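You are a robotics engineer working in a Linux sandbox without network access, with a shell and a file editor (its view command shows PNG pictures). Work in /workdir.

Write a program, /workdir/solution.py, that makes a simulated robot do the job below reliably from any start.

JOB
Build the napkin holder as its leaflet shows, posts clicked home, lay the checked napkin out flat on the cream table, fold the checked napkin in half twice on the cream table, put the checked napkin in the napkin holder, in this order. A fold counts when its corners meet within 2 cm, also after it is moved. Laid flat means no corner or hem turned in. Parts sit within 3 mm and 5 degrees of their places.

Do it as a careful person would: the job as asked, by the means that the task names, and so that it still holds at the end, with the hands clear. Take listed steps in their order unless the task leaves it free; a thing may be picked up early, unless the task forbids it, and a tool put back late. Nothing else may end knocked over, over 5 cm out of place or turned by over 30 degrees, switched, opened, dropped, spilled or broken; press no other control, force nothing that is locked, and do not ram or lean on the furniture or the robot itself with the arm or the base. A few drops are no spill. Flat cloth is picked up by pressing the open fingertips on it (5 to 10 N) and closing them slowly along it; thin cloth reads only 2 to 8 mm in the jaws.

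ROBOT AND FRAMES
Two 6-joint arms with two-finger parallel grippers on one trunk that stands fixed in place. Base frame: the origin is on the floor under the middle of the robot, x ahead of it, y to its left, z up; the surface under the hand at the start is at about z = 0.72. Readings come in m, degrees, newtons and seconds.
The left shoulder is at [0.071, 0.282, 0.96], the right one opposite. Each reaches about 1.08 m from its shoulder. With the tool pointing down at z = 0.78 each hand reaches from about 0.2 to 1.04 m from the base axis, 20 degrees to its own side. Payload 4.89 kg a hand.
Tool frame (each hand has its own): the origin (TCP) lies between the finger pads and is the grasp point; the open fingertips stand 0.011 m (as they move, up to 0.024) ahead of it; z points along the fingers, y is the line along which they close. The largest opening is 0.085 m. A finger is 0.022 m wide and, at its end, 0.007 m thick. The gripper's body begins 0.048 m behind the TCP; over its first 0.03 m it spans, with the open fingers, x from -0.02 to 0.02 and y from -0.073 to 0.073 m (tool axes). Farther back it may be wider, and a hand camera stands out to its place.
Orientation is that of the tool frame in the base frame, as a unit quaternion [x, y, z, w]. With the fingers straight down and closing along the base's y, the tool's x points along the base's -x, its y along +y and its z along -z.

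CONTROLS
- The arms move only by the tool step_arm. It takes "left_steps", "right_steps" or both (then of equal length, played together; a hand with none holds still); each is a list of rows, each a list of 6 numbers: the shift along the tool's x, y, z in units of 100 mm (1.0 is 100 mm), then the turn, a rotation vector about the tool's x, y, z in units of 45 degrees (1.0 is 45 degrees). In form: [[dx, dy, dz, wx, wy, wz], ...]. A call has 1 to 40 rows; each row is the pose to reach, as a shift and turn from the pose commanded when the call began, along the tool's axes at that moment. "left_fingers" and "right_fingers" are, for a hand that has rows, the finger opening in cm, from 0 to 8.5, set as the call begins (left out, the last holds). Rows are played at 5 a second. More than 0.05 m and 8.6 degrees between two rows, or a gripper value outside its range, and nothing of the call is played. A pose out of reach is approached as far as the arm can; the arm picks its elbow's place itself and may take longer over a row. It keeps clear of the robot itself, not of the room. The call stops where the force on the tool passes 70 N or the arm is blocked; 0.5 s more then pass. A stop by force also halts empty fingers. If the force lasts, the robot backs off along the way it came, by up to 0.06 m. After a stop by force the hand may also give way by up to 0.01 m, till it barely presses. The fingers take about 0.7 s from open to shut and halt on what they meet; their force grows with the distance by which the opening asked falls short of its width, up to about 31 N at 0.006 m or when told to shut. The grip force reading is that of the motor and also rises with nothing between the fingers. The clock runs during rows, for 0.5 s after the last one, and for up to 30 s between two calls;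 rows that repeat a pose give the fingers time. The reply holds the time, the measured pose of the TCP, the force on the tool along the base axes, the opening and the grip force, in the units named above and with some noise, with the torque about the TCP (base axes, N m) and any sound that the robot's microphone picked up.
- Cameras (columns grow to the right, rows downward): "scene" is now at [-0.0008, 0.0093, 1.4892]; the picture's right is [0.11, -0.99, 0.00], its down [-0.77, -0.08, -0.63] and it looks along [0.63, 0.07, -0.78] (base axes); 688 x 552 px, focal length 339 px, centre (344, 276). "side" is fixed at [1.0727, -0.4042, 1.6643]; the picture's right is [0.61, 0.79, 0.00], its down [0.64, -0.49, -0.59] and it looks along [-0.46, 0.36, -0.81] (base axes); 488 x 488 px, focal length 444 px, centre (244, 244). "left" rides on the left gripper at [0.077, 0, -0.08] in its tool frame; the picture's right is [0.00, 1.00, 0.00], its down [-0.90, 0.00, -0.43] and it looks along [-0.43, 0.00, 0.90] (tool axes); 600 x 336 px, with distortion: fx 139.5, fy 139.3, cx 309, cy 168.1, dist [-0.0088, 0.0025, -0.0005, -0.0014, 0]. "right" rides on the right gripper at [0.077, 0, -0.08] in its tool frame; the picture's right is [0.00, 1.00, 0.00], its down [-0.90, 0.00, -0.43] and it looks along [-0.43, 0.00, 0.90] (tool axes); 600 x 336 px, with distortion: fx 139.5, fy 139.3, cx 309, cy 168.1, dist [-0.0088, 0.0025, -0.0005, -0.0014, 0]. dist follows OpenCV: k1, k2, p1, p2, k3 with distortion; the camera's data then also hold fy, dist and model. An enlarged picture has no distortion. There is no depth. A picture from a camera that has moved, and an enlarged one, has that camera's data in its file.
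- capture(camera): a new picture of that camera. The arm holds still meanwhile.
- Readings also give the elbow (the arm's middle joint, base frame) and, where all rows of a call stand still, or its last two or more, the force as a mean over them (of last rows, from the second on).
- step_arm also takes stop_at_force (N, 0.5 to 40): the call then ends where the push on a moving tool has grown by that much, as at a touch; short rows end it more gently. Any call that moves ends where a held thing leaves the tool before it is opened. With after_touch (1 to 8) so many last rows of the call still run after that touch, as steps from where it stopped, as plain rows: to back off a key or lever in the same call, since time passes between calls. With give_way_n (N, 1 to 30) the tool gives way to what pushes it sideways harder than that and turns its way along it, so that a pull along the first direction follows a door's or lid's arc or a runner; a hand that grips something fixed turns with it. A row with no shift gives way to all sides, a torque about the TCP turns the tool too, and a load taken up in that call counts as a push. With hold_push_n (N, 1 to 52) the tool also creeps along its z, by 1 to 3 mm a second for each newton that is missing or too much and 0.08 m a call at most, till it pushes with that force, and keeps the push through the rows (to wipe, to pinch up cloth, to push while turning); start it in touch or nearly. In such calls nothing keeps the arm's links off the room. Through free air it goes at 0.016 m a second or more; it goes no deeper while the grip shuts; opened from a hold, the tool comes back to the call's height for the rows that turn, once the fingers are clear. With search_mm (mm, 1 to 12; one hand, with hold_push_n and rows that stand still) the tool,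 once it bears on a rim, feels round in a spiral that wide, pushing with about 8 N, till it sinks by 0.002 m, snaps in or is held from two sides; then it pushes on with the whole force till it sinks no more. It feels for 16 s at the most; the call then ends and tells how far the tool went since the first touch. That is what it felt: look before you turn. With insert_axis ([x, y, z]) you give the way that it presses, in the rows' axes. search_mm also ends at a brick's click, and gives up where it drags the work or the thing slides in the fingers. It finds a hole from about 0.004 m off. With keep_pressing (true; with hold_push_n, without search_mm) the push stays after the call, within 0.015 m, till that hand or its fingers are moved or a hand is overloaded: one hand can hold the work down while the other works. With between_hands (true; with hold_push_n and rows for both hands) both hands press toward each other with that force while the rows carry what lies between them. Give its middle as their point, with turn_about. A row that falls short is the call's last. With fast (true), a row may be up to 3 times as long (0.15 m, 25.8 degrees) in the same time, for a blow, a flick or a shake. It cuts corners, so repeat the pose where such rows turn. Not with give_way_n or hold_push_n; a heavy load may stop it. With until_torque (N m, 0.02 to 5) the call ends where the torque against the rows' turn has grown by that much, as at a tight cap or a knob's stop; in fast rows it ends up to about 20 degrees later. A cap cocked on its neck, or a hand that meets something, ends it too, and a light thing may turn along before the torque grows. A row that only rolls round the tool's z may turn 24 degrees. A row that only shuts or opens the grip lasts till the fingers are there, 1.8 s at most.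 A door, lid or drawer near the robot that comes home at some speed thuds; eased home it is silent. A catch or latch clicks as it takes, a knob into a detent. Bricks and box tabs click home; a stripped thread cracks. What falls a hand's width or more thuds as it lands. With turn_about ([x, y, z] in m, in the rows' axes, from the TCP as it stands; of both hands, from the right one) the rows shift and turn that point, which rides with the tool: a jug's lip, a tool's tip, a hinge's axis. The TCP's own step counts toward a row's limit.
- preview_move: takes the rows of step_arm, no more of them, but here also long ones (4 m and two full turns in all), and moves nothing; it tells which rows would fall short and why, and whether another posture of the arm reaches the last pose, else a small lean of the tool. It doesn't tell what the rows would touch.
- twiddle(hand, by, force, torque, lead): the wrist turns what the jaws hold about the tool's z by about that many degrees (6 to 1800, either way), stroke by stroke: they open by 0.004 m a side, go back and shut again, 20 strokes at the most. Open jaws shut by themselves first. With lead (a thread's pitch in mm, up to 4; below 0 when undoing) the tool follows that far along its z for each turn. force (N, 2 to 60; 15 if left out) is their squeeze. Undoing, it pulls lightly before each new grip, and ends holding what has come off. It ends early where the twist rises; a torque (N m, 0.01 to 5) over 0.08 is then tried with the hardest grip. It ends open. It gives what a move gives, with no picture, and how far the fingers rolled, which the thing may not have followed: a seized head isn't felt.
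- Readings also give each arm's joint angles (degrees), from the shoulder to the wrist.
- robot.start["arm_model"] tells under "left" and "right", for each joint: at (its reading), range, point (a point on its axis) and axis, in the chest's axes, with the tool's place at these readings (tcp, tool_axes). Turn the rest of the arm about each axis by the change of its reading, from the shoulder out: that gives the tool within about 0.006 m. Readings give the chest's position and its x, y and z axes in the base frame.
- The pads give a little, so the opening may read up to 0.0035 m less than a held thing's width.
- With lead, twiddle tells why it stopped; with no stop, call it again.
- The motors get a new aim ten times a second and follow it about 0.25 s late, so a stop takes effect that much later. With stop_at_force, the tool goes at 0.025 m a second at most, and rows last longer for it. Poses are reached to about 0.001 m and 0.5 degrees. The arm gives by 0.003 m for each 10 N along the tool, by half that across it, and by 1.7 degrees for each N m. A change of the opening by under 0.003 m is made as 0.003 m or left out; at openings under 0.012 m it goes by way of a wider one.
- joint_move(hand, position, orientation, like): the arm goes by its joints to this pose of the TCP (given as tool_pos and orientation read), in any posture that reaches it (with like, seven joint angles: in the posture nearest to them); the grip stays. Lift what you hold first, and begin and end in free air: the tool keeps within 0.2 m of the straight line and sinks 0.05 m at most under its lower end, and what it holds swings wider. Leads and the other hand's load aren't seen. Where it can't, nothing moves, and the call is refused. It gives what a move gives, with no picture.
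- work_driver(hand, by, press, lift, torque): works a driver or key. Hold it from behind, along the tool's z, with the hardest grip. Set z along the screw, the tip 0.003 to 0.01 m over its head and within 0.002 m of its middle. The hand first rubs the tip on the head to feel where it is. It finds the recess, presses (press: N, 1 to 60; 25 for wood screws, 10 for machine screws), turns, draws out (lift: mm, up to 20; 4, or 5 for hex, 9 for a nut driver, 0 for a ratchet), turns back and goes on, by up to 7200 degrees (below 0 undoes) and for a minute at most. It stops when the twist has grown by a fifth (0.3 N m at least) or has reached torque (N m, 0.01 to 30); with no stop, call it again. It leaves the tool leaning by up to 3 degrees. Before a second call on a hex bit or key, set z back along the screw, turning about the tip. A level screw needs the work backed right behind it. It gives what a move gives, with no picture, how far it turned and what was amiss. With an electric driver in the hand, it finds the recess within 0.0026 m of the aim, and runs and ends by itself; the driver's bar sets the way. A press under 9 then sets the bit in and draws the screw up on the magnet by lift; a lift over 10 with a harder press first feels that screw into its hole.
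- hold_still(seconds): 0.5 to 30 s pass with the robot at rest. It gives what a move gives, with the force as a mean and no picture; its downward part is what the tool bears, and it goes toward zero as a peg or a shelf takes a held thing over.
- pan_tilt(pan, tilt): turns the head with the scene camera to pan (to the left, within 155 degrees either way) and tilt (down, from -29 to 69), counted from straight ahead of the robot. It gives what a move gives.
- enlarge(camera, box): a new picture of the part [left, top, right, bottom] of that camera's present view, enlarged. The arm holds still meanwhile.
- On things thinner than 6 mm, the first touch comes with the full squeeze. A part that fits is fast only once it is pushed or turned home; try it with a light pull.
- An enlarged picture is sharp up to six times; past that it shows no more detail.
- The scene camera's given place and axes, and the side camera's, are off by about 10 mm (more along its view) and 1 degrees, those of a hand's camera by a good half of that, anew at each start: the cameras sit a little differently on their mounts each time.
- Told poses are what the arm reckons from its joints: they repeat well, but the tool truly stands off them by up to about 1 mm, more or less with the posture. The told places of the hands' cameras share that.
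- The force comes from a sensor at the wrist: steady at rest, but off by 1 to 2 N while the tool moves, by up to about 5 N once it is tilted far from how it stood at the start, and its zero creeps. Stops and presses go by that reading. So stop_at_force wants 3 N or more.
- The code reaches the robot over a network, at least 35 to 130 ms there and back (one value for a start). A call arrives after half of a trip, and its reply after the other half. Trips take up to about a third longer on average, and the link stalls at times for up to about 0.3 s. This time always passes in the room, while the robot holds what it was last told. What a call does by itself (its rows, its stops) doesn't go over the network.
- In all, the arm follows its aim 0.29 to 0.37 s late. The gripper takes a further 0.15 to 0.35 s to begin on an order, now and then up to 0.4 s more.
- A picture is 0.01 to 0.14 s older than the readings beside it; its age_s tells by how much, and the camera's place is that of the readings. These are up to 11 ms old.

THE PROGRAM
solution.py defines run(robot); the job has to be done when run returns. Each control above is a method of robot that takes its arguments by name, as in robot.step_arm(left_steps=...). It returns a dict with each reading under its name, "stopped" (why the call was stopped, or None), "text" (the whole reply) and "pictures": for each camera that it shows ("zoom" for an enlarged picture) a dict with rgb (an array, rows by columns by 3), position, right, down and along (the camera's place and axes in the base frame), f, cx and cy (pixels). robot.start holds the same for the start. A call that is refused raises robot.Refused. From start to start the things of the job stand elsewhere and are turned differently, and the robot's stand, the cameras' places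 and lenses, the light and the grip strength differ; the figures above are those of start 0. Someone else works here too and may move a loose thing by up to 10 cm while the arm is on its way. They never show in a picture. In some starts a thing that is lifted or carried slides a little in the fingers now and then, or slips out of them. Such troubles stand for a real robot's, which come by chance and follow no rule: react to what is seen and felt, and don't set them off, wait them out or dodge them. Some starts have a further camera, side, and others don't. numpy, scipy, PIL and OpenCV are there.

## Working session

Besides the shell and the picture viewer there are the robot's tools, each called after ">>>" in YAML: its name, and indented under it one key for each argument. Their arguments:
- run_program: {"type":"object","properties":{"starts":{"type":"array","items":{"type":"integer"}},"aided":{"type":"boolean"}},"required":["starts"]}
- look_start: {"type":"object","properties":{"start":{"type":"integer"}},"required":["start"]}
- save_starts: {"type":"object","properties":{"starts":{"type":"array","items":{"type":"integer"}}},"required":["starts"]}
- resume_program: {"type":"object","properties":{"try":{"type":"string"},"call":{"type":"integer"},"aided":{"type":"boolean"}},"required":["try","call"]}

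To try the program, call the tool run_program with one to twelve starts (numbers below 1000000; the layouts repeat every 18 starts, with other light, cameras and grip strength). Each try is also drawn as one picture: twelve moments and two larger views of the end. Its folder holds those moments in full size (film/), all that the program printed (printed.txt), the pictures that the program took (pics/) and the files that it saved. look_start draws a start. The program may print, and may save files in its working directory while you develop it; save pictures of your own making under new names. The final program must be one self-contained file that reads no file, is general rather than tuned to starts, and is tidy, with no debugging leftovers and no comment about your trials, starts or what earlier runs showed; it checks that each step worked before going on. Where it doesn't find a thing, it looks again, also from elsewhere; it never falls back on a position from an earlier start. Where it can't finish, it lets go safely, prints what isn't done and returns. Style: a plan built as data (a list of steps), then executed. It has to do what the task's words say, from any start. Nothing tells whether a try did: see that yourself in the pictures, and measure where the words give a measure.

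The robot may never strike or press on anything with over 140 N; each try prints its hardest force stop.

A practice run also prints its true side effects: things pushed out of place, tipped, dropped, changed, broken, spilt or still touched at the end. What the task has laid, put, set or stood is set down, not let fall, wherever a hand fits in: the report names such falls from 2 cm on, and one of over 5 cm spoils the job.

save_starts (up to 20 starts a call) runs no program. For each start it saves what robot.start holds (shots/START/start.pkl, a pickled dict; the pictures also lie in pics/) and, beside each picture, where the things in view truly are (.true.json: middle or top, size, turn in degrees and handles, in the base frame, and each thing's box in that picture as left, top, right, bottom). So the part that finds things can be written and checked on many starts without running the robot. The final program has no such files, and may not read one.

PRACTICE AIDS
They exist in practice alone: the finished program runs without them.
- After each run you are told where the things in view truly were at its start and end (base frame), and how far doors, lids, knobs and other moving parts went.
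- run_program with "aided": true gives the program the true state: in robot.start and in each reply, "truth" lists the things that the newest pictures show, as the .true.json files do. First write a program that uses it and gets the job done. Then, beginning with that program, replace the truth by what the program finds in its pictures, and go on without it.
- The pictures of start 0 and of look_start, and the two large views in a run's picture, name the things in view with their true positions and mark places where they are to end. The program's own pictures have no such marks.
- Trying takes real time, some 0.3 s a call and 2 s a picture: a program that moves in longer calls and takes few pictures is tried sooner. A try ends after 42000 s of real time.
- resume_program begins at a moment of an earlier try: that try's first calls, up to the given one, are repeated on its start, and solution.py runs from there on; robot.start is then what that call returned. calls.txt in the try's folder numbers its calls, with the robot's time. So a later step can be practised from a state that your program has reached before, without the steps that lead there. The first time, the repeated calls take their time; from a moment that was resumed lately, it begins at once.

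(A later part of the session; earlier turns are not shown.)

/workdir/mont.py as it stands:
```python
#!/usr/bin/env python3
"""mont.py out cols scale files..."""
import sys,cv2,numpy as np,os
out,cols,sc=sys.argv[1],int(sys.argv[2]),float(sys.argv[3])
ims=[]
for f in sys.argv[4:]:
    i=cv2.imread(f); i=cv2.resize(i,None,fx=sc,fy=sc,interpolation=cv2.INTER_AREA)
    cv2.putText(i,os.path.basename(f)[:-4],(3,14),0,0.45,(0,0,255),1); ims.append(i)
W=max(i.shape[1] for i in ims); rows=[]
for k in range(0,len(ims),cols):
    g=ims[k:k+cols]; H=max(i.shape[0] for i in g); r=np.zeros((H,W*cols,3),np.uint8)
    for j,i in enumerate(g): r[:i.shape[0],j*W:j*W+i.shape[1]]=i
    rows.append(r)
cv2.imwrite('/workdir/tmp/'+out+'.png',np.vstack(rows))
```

```bash
cd /workdir && ls && wc -l src/*.py && cat mk.py && cat mkdev.sh && cat show.sh
```

```text
cl.py
ds.py
last.sh
lg.py
lib.py
mk.py
mkdev.sh
mock.py
mont.py
pics
runs
shots
show.sh
solution.py
src
start0
t1.py
t2.py
t3.py
t4.py
t5.py
t6.py
t7.py
t8.py
t9.py
tmp
   263 src/bench.py
   402 src/build.py
    74 src/cl0.py
    52 src/cl1.py
   542 src/cloth.py
   230 src/core.py
    50 src/d1.py
    88 src/dev.py
    82 src/dev0.py
    21 src/e1.py
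    24 src/e10.py
    18 src/e11.py
    19 src/e12.py
    40 src/e13.py
    37 src/e14.py
    27 src/e15.py
    42 src/e16.py
    38 src/e17.py
    42 src/e18.py
    31 src/e19.py
    16 src/e2.py
    48 src/e20.py
    16 src/e21.py
    79 src/e22.py
     5 src/e23.py
    59 src/e24.py
    98 src/e25.py
   102 src/e26.py
    26 src/e3.py
    17 src/e4.py
    19 src/e5.py
    14 src/e6.py
    36 src/e7.py
    35 src/e8.py
    17 src/e9.py
    72 src/eye.py
    92 src/face.py
   158 src/find.py
   154 src/fit.py
   256 src/fold.py
   251 src/hands.py
    14 src/m1.py
    14 src/m2.py
    63 src/main.py
   158 src/outline.py
    75 src/page.py
    34 src/rs.py
  4050 total
#!/usr/bin/env python3
import sys
open('/workdir/solution.py','w').write('\n'.join(open('/workdir/src/'+n+'.py').read() for n in sys.argv[1:]))
compile(open('/workdir/solution.py').read(),'solution.py','exec')
./mk.py core eye fit find outline bench build cloth dev main
#!/bin/bash
# show.sh [cols scale]: notes and pictures of the newest run
cd /workdir; date; r=$(ls -d runs/[0-9]* | tail -1); echo $r
grep -E ">> " $r/log.txt | grep -v ">> pic" | cut -c7-230; grep -hE "short|limit|blocked|passed" $r/log.txt | cut -c1-40,150-330 | head -5; tail -3 $r/printed.txt
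./mont.py out ${1:-4} ${2:-0.7} $(ls -tr $r/c[0-9]*.jpg $r/s[0-9]*.* 2>/dev/null)
```

```bash
cd /workdir && cat src/core.py src/bench.py
```

```text
import collections
import functools
import itertools
import re

import cv2
import numpy as np
from scipy import ndimage, optimize
from scipy.spatial.transform import Rotation

HANDS = ("left", "right")
TABLE = 0.72
UP = np.array([0.0, 0.0, 1.0])
DOWN = np.diag([-1.0, 1.0, -1.0])
TIP = 0.024


class Trouble(Exception):
    """A step did not work out."""


# ---------------------------------------------------------------- geometry

def vec(*values):
    return np.array(values, float)


def norm(v):
    return float(np.linalg.norm(v))


def unit(v):
    return np.asarray(v, float) / max(norm(v), 1e-12)


def at_height(p, z):
    return vec(p[0], p[1], z)


def heading(v):
    return float(np.degrees(np.arctan2(v[1], v[0])))


def direction(degrees):
    return vec(np.cos(np.radians(degrees)), np.sin(np.radians(degrees)), 0)


def wrap(degrees, period=360.0):
    return (degrees + period / 2) % period - period / 2


def rotation(rotvec):
    return cv2.Rodrigues(np.asarray(rotvec, float))[0]


def turn(axis, degrees):
    return rotation(unit(axis) * np.radians(degrees))


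def pose(position, axes=None):
    frame = np.eye(4)
    frame[:3, 3] = position
    if axes is not None:
        frame[:3, :3] = axes
    return frame


def shifted(frame, shift):
    return pose(frame[:3, 3] + shift, frame[:3, :3])


def apply(frame, points):
    return np.asarray(points) @ frame[:3, :3].T + frame[:3, 3]


def facing(yaw, tilt=0.0, lean=0.0):
    """Tool axes: fingers down and the camera's back towards `yaw`; `tilt` swings the fingertips
    forward about the closing line, `lean` swings them to the left."""
    return turn(UP, yaw) @ turn((1, 0, 0), lean) @ turn((0, 1, 0), -tilt) @ DOWN


def swing_and_yaw(axes):
    pivot = np.cross(-UP, axes[:, 2])
    swing = unit(pivot) * np.arctan2(norm(pivot), -axes[2, 2])
    return swing, heading(-(rotation(-swing) @ axes)[:, 0])


# ---------------------------------------------------------------- the arms

class Arm:
    """Closed-form inverse kinematics of one arm, elbow up, from the robot's own arm model."""

    def __init__(self, name, start):
        model = start["arm_model"][name]
        points = np.array(model["point"]) + start["chest position"]
        across = unit(model["axis"][1])
        flat = [p - across * (p @ across) for p in points]
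        self.mirror = vec(1, -1 if name == "left" else 1, 1)
        self.root = points[0]
        self.upper, self.fore = norm(flat[3] - flat[1]), norm(flat[4] - flat[3])
        self.side = abs((points[5] - points[0]) @ across)
        self.wrist = abs((points[6] - points[5]) @ unit(model["axis"][5]))
        self.hand = abs((np.array(model["tcp"]) - model["point"][5]) @ unit(model["axis"][6]))
        self.limits = np.delete(np.array(model["range"]), 2, 0)

    def solve(self, frame):
        """Joint angles and the places of shoulder, elbow, forearm's end and two wrist joints."""
        x, z = frame[:3, 0] * self.mirror, frame[:3, 2] * self.mirror
        centre = (frame[:3, 3] - self.root) * self.mirror - z * self.hand
        if np.hypot(*centre[:2]) < self.side + 0.05:
            return None
        pan = heading(centre) - np.degrees(np.arcsin(self.side / np.hypot(*centre[:2])))
        out, across = direction(pan), direction(pan + 90)
        link = unit(np.cross(z, across))
        end = centre - link * self.wrist - across * self.side
        bend = (end @ end - self.upper ** 2 - self.fore ** 2) / (2 * self.upper * self.fore)
        if abs(bend) >= 1:
            return None
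        elbow = np.arccos(bend)
        lift = np.arctan2(end @ out, end[2]) - np.arctan2(self.fore * np.sin(elbow), self.upper + self.fore * bend)
        pitch = np.degrees(lift + elbow) - wrap(np.degrees(np.arctan2(link @ out, link[2])) - 90)
        roll = np.degrees(np.arctan2(np.cross(x, link) @ z, -x @ link))
        angles = vec(pan, np.degrees(lift), np.degrees(elbow), pitch, np.degrees(np.arccos(z @ across)), roll)
        knee = self.upper * (out * np.sin(lift) + UP * np.cos(lift))
        places = np.array([across * self.side, knee, end, end + across * self.side, centre])
        return angles, places * self.mirror + self.root

    def margin(self, frame):
        """Degrees left to the nearest joint limit or singular posture; below 0 if out of reach."""
        solution = self.solve(frame)
        if solution is None:
            return -90.0
        q = solution[0]
        return float(min((q - self.limits[:, 0]).min(), (self.limits[:, 1] - q).min(),
                         q[2] - 10, q[4] - 20, 160 - q[4]))

    def yaw(self, frame):
        """The tool's yaw, counted so that a straight change of it keeps the last joint in range."""
        yaw = swing_and_yaw(frame[:3, :3])[1]
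        solution = self.solve(frame)
        rough = heading(frame[:3, 3] - self.root) if solution is None else \
            (solution[0][0] - solution[0][5]) * self.mirror[1]
        return rough + wrap(yaw - rough)

    def line(self, begin, end):
        """The pose as a function of the share of the way, and the turn in degrees."""
        swings = [swing_and_yaw(f[:3, :3])[0] for f in (begin, end)]
        yaws = [self.yaw(f) for f in (begin, end)]

        def between(s):
            axes = rotation(swings[0] + s * (swings[1] - swings[0])) @ facing(yaws[0] + s * (yaws[1] - yaws[0]))
            return pose(begin[:3, 3] + s * (end[:3, 3] - begin[:3, 3]), axes)

        stops = [between(s)[:3, :3] for s in np.linspace(0, 1, 5)]
        return between, 4 * max(np.degrees(Rotation.from_matrix(a.T @ b).magnitude())
                                for a, b in zip(stops, stops[1:]))


class Rig:
    """The robot's calls, in poses of the base frame."""

    def __init__(self, robot):
        self.robot = robot
        self.state, self.snaps = dict(robot.start), 0
        self.arms = {hand: Arm(hand, robot.start) for hand in HANDS}

    def call(self, name, **arguments):
        reply = getattr(self.robot, name)(**arguments)
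        self.state.update(reply)
        self.snaps += bool(re.search(r"heard:.*(snap|click)", reply["text"]))
        return reply

    def tool(self, hand):
        return pose(self.state[hand + "_tool_pos"], Rotation.from_quat(self.state[hand + "_orientation"]).as_matrix())

    def place(self, hand):
        return np.array(self.state[hand + "_tool_pos"])

    def force(self, hand):
        return np.array(self.state[hand + "_ft_force"])

    def opening(self, hand):
        return self.state[hand + "_opening"]

    def rows(self, paths, speed):
        """Cut the hands' paths, which have equally many stops, into rows that they play together."""
        rows = {hand: [] for hand in paths}
        last = {hand: self.tool(hand) for hand in paths}
        for stops in zip(*paths.values()):
            goal = dict(zip(paths, stops))
            lines = {hand: self.arms[hand].line(last[hand], goal[hand]) for hand in paths}
            count = max(max(norm(goal[h][:3, 3] - last[h][:3, 3]) * 5 / speed, lines[h][1] / 8.2) for h in paths)
            count = max(1, int(np.ceil(count - 0.02)))
            for hand in paths:
                rows[hand] += [lines[hand][0](k / count) for k in range(1, count + 1)]
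            last = goal
        return rows

    def follow(self, paths, speed=0.24, fingers=None, rest=0, **options):
        """Move along straight pieces at `speed` (m/s); `fingers` is an opening in m."""
        rows = self.rows(paths, speed)
        rows = {hand: frames + frames[-1:] * rest for hand, frames in rows.items()}
        origin = {hand: self.tool(hand) for hand in paths}
        for first in range(0, len(next(iter(rows.values()))), 40):
            arguments = dict(options)
            for hand, frames in rows.items():
                steps = [np.linalg.inv(origin[hand]) @ frame for frame in frames[first:first + 40]]
                arguments[hand + "_steps"] = [
                    np.r_[s[:3, 3] * 10, Rotation.from_matrix(s[:3, :3]).as_rotvec() * 4 / np.pi].tolist()
                    for s in steps]
                origin[hand] = origin[hand] @ steps[-1]
                if fingers is not None:
                    arguments[hand + "_fingers"] = 100 * float(fingers)
            reply = self.call("step_arm", **arguments)
            if reply["stopped"]:
                break
        return reply

    def move(self, hand, *stops, **options):
        return self.follow({hand: stops}, **options)

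    def nudge(self, hand, shift, **options):
        return self.move(hand, shifted(self.tool(hand), shift), **options)

    def stay(self, hands, rows=2, fingers=None, **options):
        for hand in [hands] if isinstance(hands, str) else hands:
            options[hand + "_steps"] = [[0.0] * 6] * rows
            if fingers is not None:
                options[hand + "_fingers"] = 100 * float(fingers)
        return self.call("step_arm", **options)


# ---------------------------------------------------------------- the work place and the ways through it

def block(middle, half, axes=None):
    return pose(middle, axes), np.asarray(half, float)


def block_of(shape, frame):
    return frame @ pose(shape.middle), shape.half


def room_around(balls, blocks):
    """The least distance between balls, rows of (middle, radius), and blocks."""
    frames, halves = np.array([b[0] for b in blocks]), np.array([b[1] for b in blocks])
    beyond = np.abs((balls[:, :3] - frames[:, None, :3, 3]) @ frames[:, :3, :3]) - halves[:, None]
    return float((np.linalg.norm(np.maximum(beyond, 0), axis=2) + np.minimum(beyond.max(2), 0) - balls[:, 3]).min())


@functools.cache
def hand_balls(opening):
    """Balls that fill the hand and its camera; the larger ones are oversized to keep them farther off."""
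    tip, y = tip_reach(opening), opening / 2
    half = [(x, y + 0.0035, tip - z, 0.0035) for x in (-0.008, 0, 0.008) for z in (0.003, 0.011)]
    half += [(x, y + 0.007, tip - z, 0.007) for x in (-0.004, 0.004) for z in (0.021, 0.033)]
    half += [(0, y + 0.016, tip - 0.052, 0.016), (0, 0.045 + opening / 8, -0.064, 0.024), (0, 0.015, -0.068, 0.024)]
    middle = [(0, 0, -0.105, 0.048), (0, 0, -0.15, 0.052), (0, 0, -0.2, 0.055), (0.083, 0, -0.09, 0.027)]
    return np.array(half + [(x, -y, z, r) for x, y, z, r in half] + middle)


class Part:
    def __init__(self, shape, frame):
        self.shape, self.frame = shape, frame

    @property
    def place(self):
        return self.frame[:3, 3]


class Load:
    """A part in a hand: `frame` is its frame in the tool's, `origin` where it was taken from."""

    def __init__(self, part, hand, grip, frame):
        self.shape, self.origin, self.hand, self.grip, self.frame = part.shape, part.frame, hand, grip, frame

    def tool(self, frame):
        """The tool pose that puts the part in that frame."""
        return frame @ np.linalg.inv(self.frame)


class Bench:
    """What is known of the table and the things on it; moves the hands past them."""

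    def __init__(self, robot):
        self.rig = Rig(robot)
        self.eyes = {hand: Eye(self.rig, hand) for hand in HANDS}
        self.holder = self.table = self.heap = self.load = None
        self.back, self.back_end = 2.0, 2.0
        self.spot = self.strip = self.napkin = self.seen = None
        self.folds, self.trail = 0, None
        self.fitted, self.loose, self.clicked = {}, [], set()

    def things(self, skip=None):
        """The plate and the parts, as (shape, frame)."""
        if self.holder is None:
            return []
        return ([(PLATE, self.holder)] + [(shape, self.holder @ SEATS[seat]) for seat, shape in self.fitted.items()]
                + [(part.shape, part.frame) for part in self.loose if part is not skip])

    def fixtures(self):
        """The table, the robot's stand and trunk, and whatever stands behind the work and beside the table."""
        lean = turn((0, 1, 0), 30)
        blocks = [block((1, 0, TABLE - 1), (2, 2, 1)), block((-0.1, 0, 0.4), (0.28, 0.7, 0.4)), block((-0.2, 0, 0.5), (0.25, 0.06, 1)),
                  block(vec(self.back, self.back_end - 2, TABLE) + lean[:, 0], (1, 2, 0.33), lean)]
        if self.table is not None:
            (near, _, _), (far, left, _) = self.table.min(0), self.table.max(0)
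            blocks += [block((near + 1, left + 1.12, TABLE), (1, 1, 0.2)), block((far + 1.01, 0, TABLE + 1.11), (1, 3, 1))]
        return blocks

    def blocks(self, skip=None):
        """All that the hands have to miss: the fixtures and the things."""
        blocks = self.fixtures()
        blocks += [block_of(SLAB if shape is PLATE else shape, frame) for shape, frame in self.things(skip)]
        if self.holder is not None:
            blocks += [(self.holder @ pose(peg), vec(0.004, 0.004, 0.009)) for peg in PEGS]
        return blocks + ([] if self.heap is None else [self.heap])

    def room(self, hand, tool, opening, blocks, loaded=False):
        """The least distance of hand and wrist from the blocks; below 0 also where the arm can't take the pose."""
        arm = self.rig.arms[hand]
        if arm.margin(tool) < 4:
            return -1.0
        balls = hand_balls(round(opening, 3)).copy()
        if loaded and self.load is not None and self.load.hand == hand:
            balls = np.r_[balls, np.c_[apply(self.load.frame, self.load.shape.corners), np.full(8, 0.005)]]
        balls[:, :3] = apply(tool, balls[:, :3])
        other_arm = block(arm.root * (1, -1, 1) + (0.09, 0, 0.24), (0.13, 0.14, 0.35))
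        return room_around(np.r_[balls, np.c_[arm.solve(tool)[1][2:], np.full(3, 0.075)]], blocks + [other_arm])

    def passable(self, hand, stops, blocks):
        for begin, end in zip(stops, stops[1:]):
            between, angle = self.rig.arms[hand].line(begin, end)
            count = 2 + int(max(norm(end[:3, 3] - begin[:3, 3]) / 0.04, angle / 8))
            if min(self.room(hand, between(k / count), 0.06, blocks, True) for k in range(1, count)) < 0:
                return False
        return True

    def travel(self, hand, goal, fingers=None, speed=0.24):
        """Up, across and down to the goal, by the lowest way that is free."""
        here, blocks, root = self.rig.tool(hand), self.blocks(), self.rig.arms[hand].root
        for height, drawn_in in itertools.product((0.83, 0.92, 1.05), (False, True)):
            stops = [shifted(frame, UP * max(0, height - frame[2, 3])) for frame in (here, goal)]
            if drawn_in:
                out = heading(stops[0][:3, 3] + stops[1][:3, 3] - 2 * root)
                yaw = sum(self.rig.arms[hand].yaw(frame) for frame in stops) / 2
                stops.insert(1, pose(at_height(root + direction(out) * 0.5, height + 0.05), facing(yaw)))
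            if self.passable(hand, stops, blocks):
                break
        else:
            raise Trouble(f"no free way for the {hand} hand")
        stops = [b for a, b in zip([here] + stops, stops + [goal]) if not np.allclose(a, b)]
        reply = self.rig.move(hand, *stops or [goal], fingers=fingers, speed=speed)
        if reply["stopped"] or norm(self.rig.place(hand) - goal[:3, 3]) > 0.01:
            raise Trouble(f"the {hand} hand did not get there: {reply['stopped']}")

    def park(self, hand):
        side = 1 if hand == "left" else -1
        spot = vec(0.33, side * 0.75, 1.08)
        if norm(self.rig.place(hand) - spot) > 0.05:
            self.travel(hand, pose(spot, facing(side * 20)))

    def take_over(self, hand):
        """Get the other arm out of this one's way."""
        self.park(HANDS[hand == "left"])

    def viewpoint(self, hand, target, distance, yaw=0.0):
        """A pose from which the hand's camera sees the target from as straight above as the arm allows."""
        out, blocks = heading(target - self.rig.arms[hand].root), self.blocks()
        for lean in (-10, 0, 10, 20, 30, 40, 50):
            tool = self.eyes[hand].aim(target, distance, turn(direction(out - 90), lean) @ facing(yaw))
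            if self.room(hand, tool, 0.085, blocks) > 0.02:
                return tool
        return None

    def view(self, hand, points, distance, yaw=0.0):
        """Go and look at the points from above."""
        tool = self.viewpoint(hand, np.mean(points, axis=0), distance, yaw)
        if tool is None:
            raise Trouble(f"the {hand} hand's camera can't get there")
        self.take_over(hand)
        self.travel(hand, tool, fingers=0.085)
        return self.eyes[hand].look(points)

    def nearer_hand(self, place):
        return min(HANDS, key=lambda hand: abs(norm(at_height(place - self.rig.arms[hand].root, 0)) - 0.5))

    def supports(self, middle, half, cell):
        """Points of a grid about `middle` on the table or on the plate."""
        places = Plan(middle, half, cell).grid().reshape(-1, 3)
        places = places[inside(self.table, places) > -0.01]
        on_plate = np.abs(apply(np.linalg.inv(self.holder), places)[:, :2]).max(1) < SLAB.half[0]
        places[on_plate, 2] = self.holder[2, 3]
        return places


def area(middle, half, height=0.05):
    """The corners of a box that stands on the table."""
    return at_height(middle, TABLE + height / 2) + SIGNS * (half, half, height / 2)


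# ---------------------------------------------------------------- grips and regrips

SEATS = {("post", k): pose(PEGS[k] + UP * POST.half[2]) for k in range(4)}
SEATS |= {("slat", k): pose((PEGS[k] + PEGS[(k + 1) % 4]) / 2 + UP * 0.028, turn(UP, 90 * k)) for k in range(4)}
LEFT_SLAT, NEAR_SLAT, RIGHT_SLAT, FAR_SLAT = (("slat", k) for k in range(4))
SYMMETRIES = {POST: [pose((0, 0, 0), turn(UP, 90 * k)) for k in range(4)],
              SLAT: [np.diag([a, b, a * b, 1.0]) for a in (1, -1) for b in (1, -1)]}


class Grip:
    """A tool pose in a part's frame, as deep as the fingertips can go and stay within the part's outline."""

    def __init__(self, shape, closing, angle, shift=0.0, spare=0.003):
        y = np.eye(3)[closing]
        z = turn(y, angle) @ np.eye(3)[3 - closing]
        x, point = np.cross(y, z), vec(shift, 0, 0)
        ahead = np.abs(z) > 0.1
        depth = ((shape.half - spare - point * np.sign(z) - 0.011 * np.abs(x))[ahead] / np.abs(z[ahead])).min()
        self.frame = pose(point + z * (min(depth, 0.018) - TIP), np.column_stack([x, y, z]))
        self.width, self.centred = 2 * shape.half[closing], shift == 0
        self.cost = 12 * abs(shift) + 40 * (spare - 0.003)
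        ends = apply(np.linalg.inv(self.frame), shape.corners) - (0.077, 0, -0.08)
        self.cost += 0.6 * (np.degrees(np.arctan2(ends[:, 0], ends[:, 2])).max() > 21)


GRIPS = {POST: [Grip(POST, 1, quarter + angle) for quarter in (0, 90, 180, 270) for angle in (0, 20, 33, 45, 57, 70)],
         SLAT: [Grip(SLAT, 1, angle, shift, spare) for angle in (-40, -20, 0, 20, 40)
                for shift in (0, -0.03, 0.03, -0.06, 0.06) for spare in (0.006, 0.016)]}
PLAY = 0.011


def backed(tool, shape):
    """Where a hand waits and looks before it goes to that pose."""
    return shifted(tool, UP * (0.04 if shape is POST else 0.06) - tool[:3, 2] * 0.05)


def holds(bench, shape, frame, blocks, hands=HANDS):
    """The ways to hold a part that rests in that frame: (hand, grip) -> (cost, tool pose)."""
    found = {}
    for symmetry, grip in itertools.product(SYMMETRIES[shape], GRIPS[shape]):
        tool = frame @ symmetry @ grip.frame
        if abs(tool[2, 1]) > 0.3 or tool[2, 2] > -0.5:
            continue
        for hand in hands:
            arm, opening = bench.rig.arms[hand], grip.width + PLAY
            margin = arm.margin(shifted(tool, UP * 0.1))
            if margin < 6 or bench.room(hand, tool, opening, blocks) < 0.001 or arm.margin(backed(tool, shape)) < 6:
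                continue
            cost = (grip.cost + 1 + tool[2, 2] + max(0, 25 - margin) / 25 + 0.3 * (hand == "left")
                    + max(0, 0.012 - bench.room(hand, tool, opening, blocks[1:])) * 80)
            if cost < found.get((hand, grip), (np.inf,))[0]:
                found[hand, grip] = cost, tool
    return found


def best_leg(first, second):
    """The cheapest way to hold a part at both ends of a carry, as (cost, hand, grip, pick pose, put pose)."""
    legs = [(1 + first[key][0] + second[key][0], *key, first[key][1], second[key][1]) for key in first if key in second]
    return min(legs, key=lambda leg: leg[0], default=(np.inf,) + (None,) * 4)


def rests(bench, part, blocks):
    """Free frames in which the part could be put down for a new grip."""
    reach, plate = norm(part.shape.half) + 0.03, len(bench.fixtures())
    free = [place for place in bench.supports(bench.holder[:3, 3], 0.5, 0.05)
            if inside(bench.table, place) > reach and room_around(np.r_[place + UP * (reach + 0.002), reach][None], blocks) > 0
            and room_around(np.r_[place + UP * 0.013, reach][None], blocks[1:plate] + blocks[plate + 1:]) > 0
            and abs(np.abs(apply(np.linalg.inv(bench.holder), place)[:2]).max() - SLAB.half[0]) > reach]
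    spots = []
    for place in sorted(free, key=lambda place: norm(place - part.place) + norm(place - bench.holder[:3, 3])):
        if len(spots) < 5 and all(norm(place - spot) > 0.12 for spot in spots):
            spots.append(place)
    kinds = [(np.eye(3), yaw) for yaw in range(0, 90 if part.shape is POST else 180, 30)]
    kinds += [(LYING, yaw) for yaw in range(0, 360, 30) if part.shape is POST]
    return [resting(part.shape, turn(UP, yaw) @ axes, spot) for spot in spots for axes, yaw in kinds]


def route(bench, part, goal):
    """The cheapest way to get the part to the goal, with up to two regrips: its cost, its first leg and
    whether that leg ends at the goal."""
    blocks = bench.blocks(skip=part)
    start, end = holds(bench, part.shape, part.frame, blocks), holds(bench, part.shape, goal, blocks)
    direct = best_leg(start, end)
    options = [(direct[0], direct, True)]
    if start and end and direct[0] > 4:
        stops = [holds(bench, part.shape, frame, blocks) for frame in rests(bench, part, blocks)]
        lasts = [best_leg(stop, end)[0] for stop in stops]
        for stop, last in zip(stops, lasts):
            first = best_leg(start, stop)
            if first[0] < np.inf:
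                last = min([last] + [best_leg(stop, other)[0] + more for other, more in zip(stops, lasts) if more < last])
                options.append((first[0] + last, first, False))
    return min(options, key=lambda option: option[0])
```

```bash
cd /workdir && cat src/hands.py
```

```text
# ---------------------------------------------------------------- hands on cloth

AHEAD, LEFT = vec(1, 0, 0), vec(0, 1, 0)
SIDES = {"left": 1, "right": -1}
PUSH = 6


def look_down(bench, middle, distance, half=None):
    """A picture from as straight above the place as either hand's camera can get."""
    options, blocks = [], bench.blocks()
    for hand, yaw, lean in itertools.product(HANDS, (0, 90, -90, 170, -170), range(0, 60, 10)):
        root = bench.rig.arms[hand].root
        axes = turn(direction(heading(middle - root) - 90), lean) @ facing(yaw)
        tool = bench.eyes[hand].aim(middle, distance, axes, 0.07)
        if bench.room(hand, tool, 0.085, blocks) > 0.02:
            options.append((lean + abs(yaw) / 40 + 3 * norm(middle - root), hand, tool))
    if not options:
        raise Trouble("no camera gets over that place")
    _, hand, tool = min(options, key=lambda option: option[0])
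    bench.take_over(hand)
    bench.travel(hand, tool, fingers=0.085)
    return bench.eyes[hand].look(None if half is None else area(middle, half, 0))


def on_holder(bench, points, margin):
    return np.abs(apply(np.linalg.inv(bench.holder), points)[..., :2]).max(-1) < SLAB.half[0] + margin


def see_napkin(bench):
    """The napkin's outline on the table; where it is not all in view, the camera follows it or searches."""
    places = [bench.spot + LEFT * y for y in (0, 0.3, -0.3, -0.6)]
    middle, distance = bench.napkin if bench.napkin is not None else places[1], 0.46

    def allowed(points):
        hidden = (points[..., 0] > bench.back + 0.01) & (points[..., 1] < bench.back_end - 0.03)
        return (inside(bench.table, points) > -0.02) & ~on_holder(bench, points, 0.005) & ~hidden

    for _ in range(6):
        view = look_down(bench, middle, distance, 0.55 * distance)
        napkin, whole = trace(view, middle, allowed)
        dbg_cloth(bench, view, napkin, whole)
        if whole and norm(napkin.middle - middle) < 0.12:
            bench.napkin = at_height(napkin.middle, TABLE)
            return napkin
        if napkin is None and not places:
            break
        middle = places.pop(0) if napkin is None else at_height(napkin.middle, TABLE)
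        distance = min(distance + 0.04, 0.56)
    raise Trouble("the napkin does not show on the table")


def touching(point, axes, opening=0.0):
    """The tool pose whose fingertips stand over the point, with their lowest edge at its height."""
    drop = 0.011 * abs(axes[2, 0]) + (opening / 2 + 0.007) * abs(axes[2, 1])
    return pose(point + UP * drop - axes[:, 2] * tip_reach(opening), axes)


def leaning(way, degrees):
    """The turn that swings the fingertips back against that way."""
    return turn(direction(heading(way) + 90), degrees)


Jaw = collections.namedtuple("Jaw", "tip into side lean")


def jaw_pose(jaw, opening=0.0, height=0.002):
    """The pose of a hand that leans over the table and points along `into`, with its lower fingertip at `tip`.
    Its camera is on its right for side 1 and on its left for side -1."""
    axes = leaning(-jaw.into, jaw.lean) @ facing(heading(jaw.into) + 90 * jaw.side)
    upper = axes[:, 1] * np.sign(axes[2, 1])
    return pose(at_height(jaw.tip, TABLE + height) + upper * (opening / 2 + 0.007) - axes[:, 2] * tip_reach(opening), axes)


def fingertips(bench, hand):
    return apply(bench.rig.tool(hand), UP * tip_reach(bench.rig.opening(hand)))


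def reaching(bench, hand, point, axes, opening=0.0):
    """Like touching, with the tool swung out of these axes as little as the arm needs."""
    arm = bench.rig.arms[hand]
    pivot = direction(heading(point - arm.root) - 90)
    tools = [touching(point, turn(pivot, swing) @ axes, opening) for swing in (0, 10, -10, 20, -20, 30, 40, 50, 60)]
    return next((tool for tool in tools if arm.margin(tool) > 9), max(tools, key=arm.margin))


def contacts(bench, hand, point, across, yaw, opening):
    """The poses, cheapest first with their cost, that put both fingertips on the table about the point, to close
    along `across`; `yaw` is the turn of the hand that is preferred."""
    found, arm, blocks = [], bench.rig.arms[hand], bench.blocks()[1:]
    for side, tilt in itertools.product((90, -90), (0, 15, -15, 28, -28, 40, -40)):
        axes = facing(heading(across) + side, tilt)
        tool = touching(at_height(point - axes[:, 0] * 0.011 * np.sign(tilt), TABLE), axes, opening)
        if min(bench.room(hand, shifted(tool, shift), 0.06, blocks) for shift in (across * 0.03, -across * 0.03, UP * 0.1)) > 0:
            found.append((abs(tilt) / 20 + (abs(arm.yaw(tool) - yaw) / 100) ** 2 + max(0, 12 - arm.margin(tool)) / 8, tool))
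    return sorted(found, key=lambda contact: contact[0])


def apart(bench, tools, openings=(0.06, 0.06)):
    """The least distance between the two hands and arms in these poses."""
    balls = []
    for (hand, tool), opening in zip(tools.items(), openings):
        own, joints = hand_balls(opening), bench.rig.arms[hand].solve(tool)[1]
        links = np.linspace(joints[:-1], joints[1:], 5).reshape(-1, 3)
        balls.append(np.r_[np.c_[apply(tool, own[:, :3]), own[:, 3]], np.c_[links, np.full(len(links), 0.062)]])
    first, second = balls[0][:, None], balls[1]
    return (np.linalg.norm((first - second)[..., :3], axis=2) - (first + second)[..., 3]).min()


def ease(bench, moments, blocks):
    """How easily the hands get through the moments, each a (pose, opening) by hand: 1 is ample, 0 too tight."""
    least = 1.0
    for moment in moments:
        for hand, (tool, opening) in moment.items():
            least = min(least, (bench.rig.arms[hand].margin(tool) - 4) / 14, bench.room(hand, tool, opening, blocks) / 0.012)
        if least <= 0:
            return 0.0
        if len(moment) == 2:
            tools, openings = zip(*moment.values())
            least = min(least, apart(bench, dict(zip(moment, tools)), openings) / 0.008)
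    return max(least, 0.0)


def both_contacts(bench, points, acrosses, opening):
    """The cheapest pair of contacts for the two hands, with their cameras outside, as (cost, tools)."""
    turned = heading(points[0] - points[1]) - 90
    options = [contacts(bench, hand, point, across, turned - 90 * SIDES[hand], opening)[:4]
               for hand, point, across in zip(HANDS, points, acrosses)]
    for left, right in sorted(itertools.product(*options), key=lambda pair: pair[0][0] + pair[1][0]):
        tools = dict(zip(HANDS, (left[1], right[1])))
        if all(apart(bench, {hand: shifted(tools[hand], -across * drag) for hand, across in zip(HANDS, acrosses)}) > 0.014
               for drag in (0, opening / 2)):
            return left[0] + right[0], tools
    return np.inf, None


def hover(bench, tools, opening):
    """Bring one hand or both to 0.1 m over these poses."""
    rig = bench.rig
    if len(tools) == 1:
        bench.take_over(*tools)
    else:
        across = unit(at_height((tools["left"] - tools["right"])[:3, 3], 0))
        for hand in sorted(HANDS, key=lambda hand: abs(rig.place(hand)[1])):
            waiting = apply(tools[hand], UP * TIP) + across * 0.08 * SIDES[hand] + UP * 0.14
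            bench.travel(hand, reaching(bench, hand, waiting, tools[hand][:3, :3]), fingers=opening)
    for hand, tool in tools.items():
        bench.travel(hand, shifted(tool, UP * 0.1), fingers=opening)


def check_unmoved(bench, hand, napkin):
    """Make sure, from close by, that the napkin still lies as it was seen."""
    view, rim = bench.eyes[hand].look(napkin.rim), napkin.rim[::5]
    rim = rim[np.linalg.norm(rim - fingertips(bench, hand), axis=1) < 0.22]
    inward = np.array([unit(napkin.middle - point) for point in rim])
    within, beyond = blueness(view, rim + inward * 0.018), blueness(view, rim - inward * 0.022)
    wrong = np.sum(within < 0.1) + np.sum(beyond > 0.35)
    note('unmoved', wrong, np.isfinite(within).sum())
    if wrong > 0.25 * np.isfinite(within).sum() + 2:
        raise Trouble("the napkin is no longer where it was")


def press_on(bench, tools):
    """Lower the fingertips from above these poses till they press on the cloth."""
    rig = bench.rig
    rig.follow({hand: [shifted(tool, UP * 0.025)] for hand, tool in tools.items()}, speed=0.12)
    rig.follow({hand: [shifted(tool, UP * 0.002)] for hand, tool in tools.items()}, speed=0.025, stop_at_force=6)
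    rig.stay(list(tools), 4, hold_push_n=PUSH)


def holding(bench, hand):
    return 0.0007 < bench.rig.opening(hand) < 0.018


def pinch(bench, tools, drags):
    """Pinch the cloth up; while it shuts, each hand moves by its drag."""
    rig = bench.rig
    press_on(bench, tools)
    longest = max(norm(drag) for drag in drags.values())
    rig.follow({hand: [shifted(rig.tool(hand), drags[hand])] for hand in tools}, speed=max(longest / 4, 0.001),
               rest=1, fingers=0.008, hold_push_n=PUSH)
    rig.stay(list(tools), 3, fingers=0)
    note('pinch', [(rig.opening(hand), rig.state[hand + '_gripper_force']) for hand in tools])
    if not all(holding(bench, hand) for hand in tools):
        release(bench, list(tools), 0.06, UP * 0.012, UP * 0.1)
        raise Trouble("the fingers did not catch the cloth")


def release(bench, hands, opening, *shifts):
    """Open the fingers and draw them off the cloth."""
    rig = bench.rig
    rig.stay(hands, 4, fingers=opening)
    rig.follow({hand: [shifted(rig.tool(hand), shift) for shift in shifts] for hand in hands}, speed=0.1)


def glide(bench, stops, speed, **options):
    """Move through the stops, each a tool pose by hand, and make sure that the hands arrive."""
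    reply = bench.rig.follow({hand: [stop[hand] for stop in stops] for hand in stops[0]}, speed=speed, **options)
    if reply["stopped"] or any(norm(bench.rig.place(hand) - tool[:3, 3]) > 0.01 for hand, tool in stops[-1].items()):
        raise Trouble(f"the hands did not get there: {reply['stopped']}")


def carry(bench, stops, speed):
    """Move the cloth through the stops."""
    glide(bench, stops, speed)
    if not all(holding(bench, hand) for hand in stops[0]):
        raise Trouble("the cloth has slipped from the fingers")


def abreast(bench, middle, half, bearing, axes, opening=0.0):
    """Poses for hands that hold the cloth at `half` from the middle, on a line of that bearing; `axes` is by hand."""
    flare = (len(axes) - 1) * max(0, 0.095 - half) * 330
    return {hand: reaching(bench, hand, middle + direction(bearing) * half * SIDES[hand],
                           leaning(direction(bearing), flare * SIDES[hand]) @ axes[hand], opening) for hand in axes}


def held_line(bench, hands):
    """The middle, on the table, of what the hands hold, half their distance and the bearing of the line between."""
    first, last = (at_height(fingertips(bench, hand), TABLE) for hand in (hands[0], hands[-1]))
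    return (first + last) / 2, norm(first - last) / 2, heading(first - last)


def draw_taut(bench, bearing, most):
    """Move the hands apart, each by `most` at most, till the cloth pulls; tells half the distance to keep."""
    rig, before = bench.rig, held_line(bench, HANDS)[1]
    rig.follow({hand: [shifted(rig.tool(hand), direction(bearing) * side * most)] for hand, side in SIDES.items()},
               speed=0.025, stop_at_force=3)
    note('span', round(2 * before, 3), round(2 * held_line(bench, HANDS)[1], 3))
    return max(before, held_line(bench, HANDS)[1] - 0.0035)


def free_hands(bench):
    """Lay whatever cloth the hands still hold on the free spot, let go and draw the hands back."""
    rig = bench.rig
    hands = [hand for hand in HANDS if holding(bench, hand)]
    crossed = rig.place("left")[1] - rig.place("right")[1] < 0.08
    if hands and (crossed or max(fingertips(bench, hand)[2] for hand in hands) < TABLE + 0.06):
        rig.stay(hands, 4, fingers=0.022)
        hands = []
    for hand in sorted(set(HANDS) - set(hands), key=lambda hand: -rig.place(hand)[0]):
        if rig.place(hand)[2] < TABLE + 0.15:
            rig.nudge(hand, UP * 0.03 - rig.tool(hand)[:3, 2] * 0.04, speed=0.1)
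        bench.park(hand)
    if hands:
        middle, half, bearing = held_line(bench, hands)
        axes, height = {hand: facing(rig.arms[hand].yaw(rig.tool(hand))) for hand in hands}, 0.42
        for place in (middle + UP * height, bench.spot + vec(-0.12, 0, height), bench.spot + vec(0.08, 0, 0.02)):
            rig.follow({hand: [tool] for hand, tool in abreast(bench, place, half, bearing, axes, 0.06).items()}, speed=0.15)
        release(bench, hands, 0.06, UP * 0.12)
        bench.napkin, bench.trail = bench.spot, -AHEAD
```

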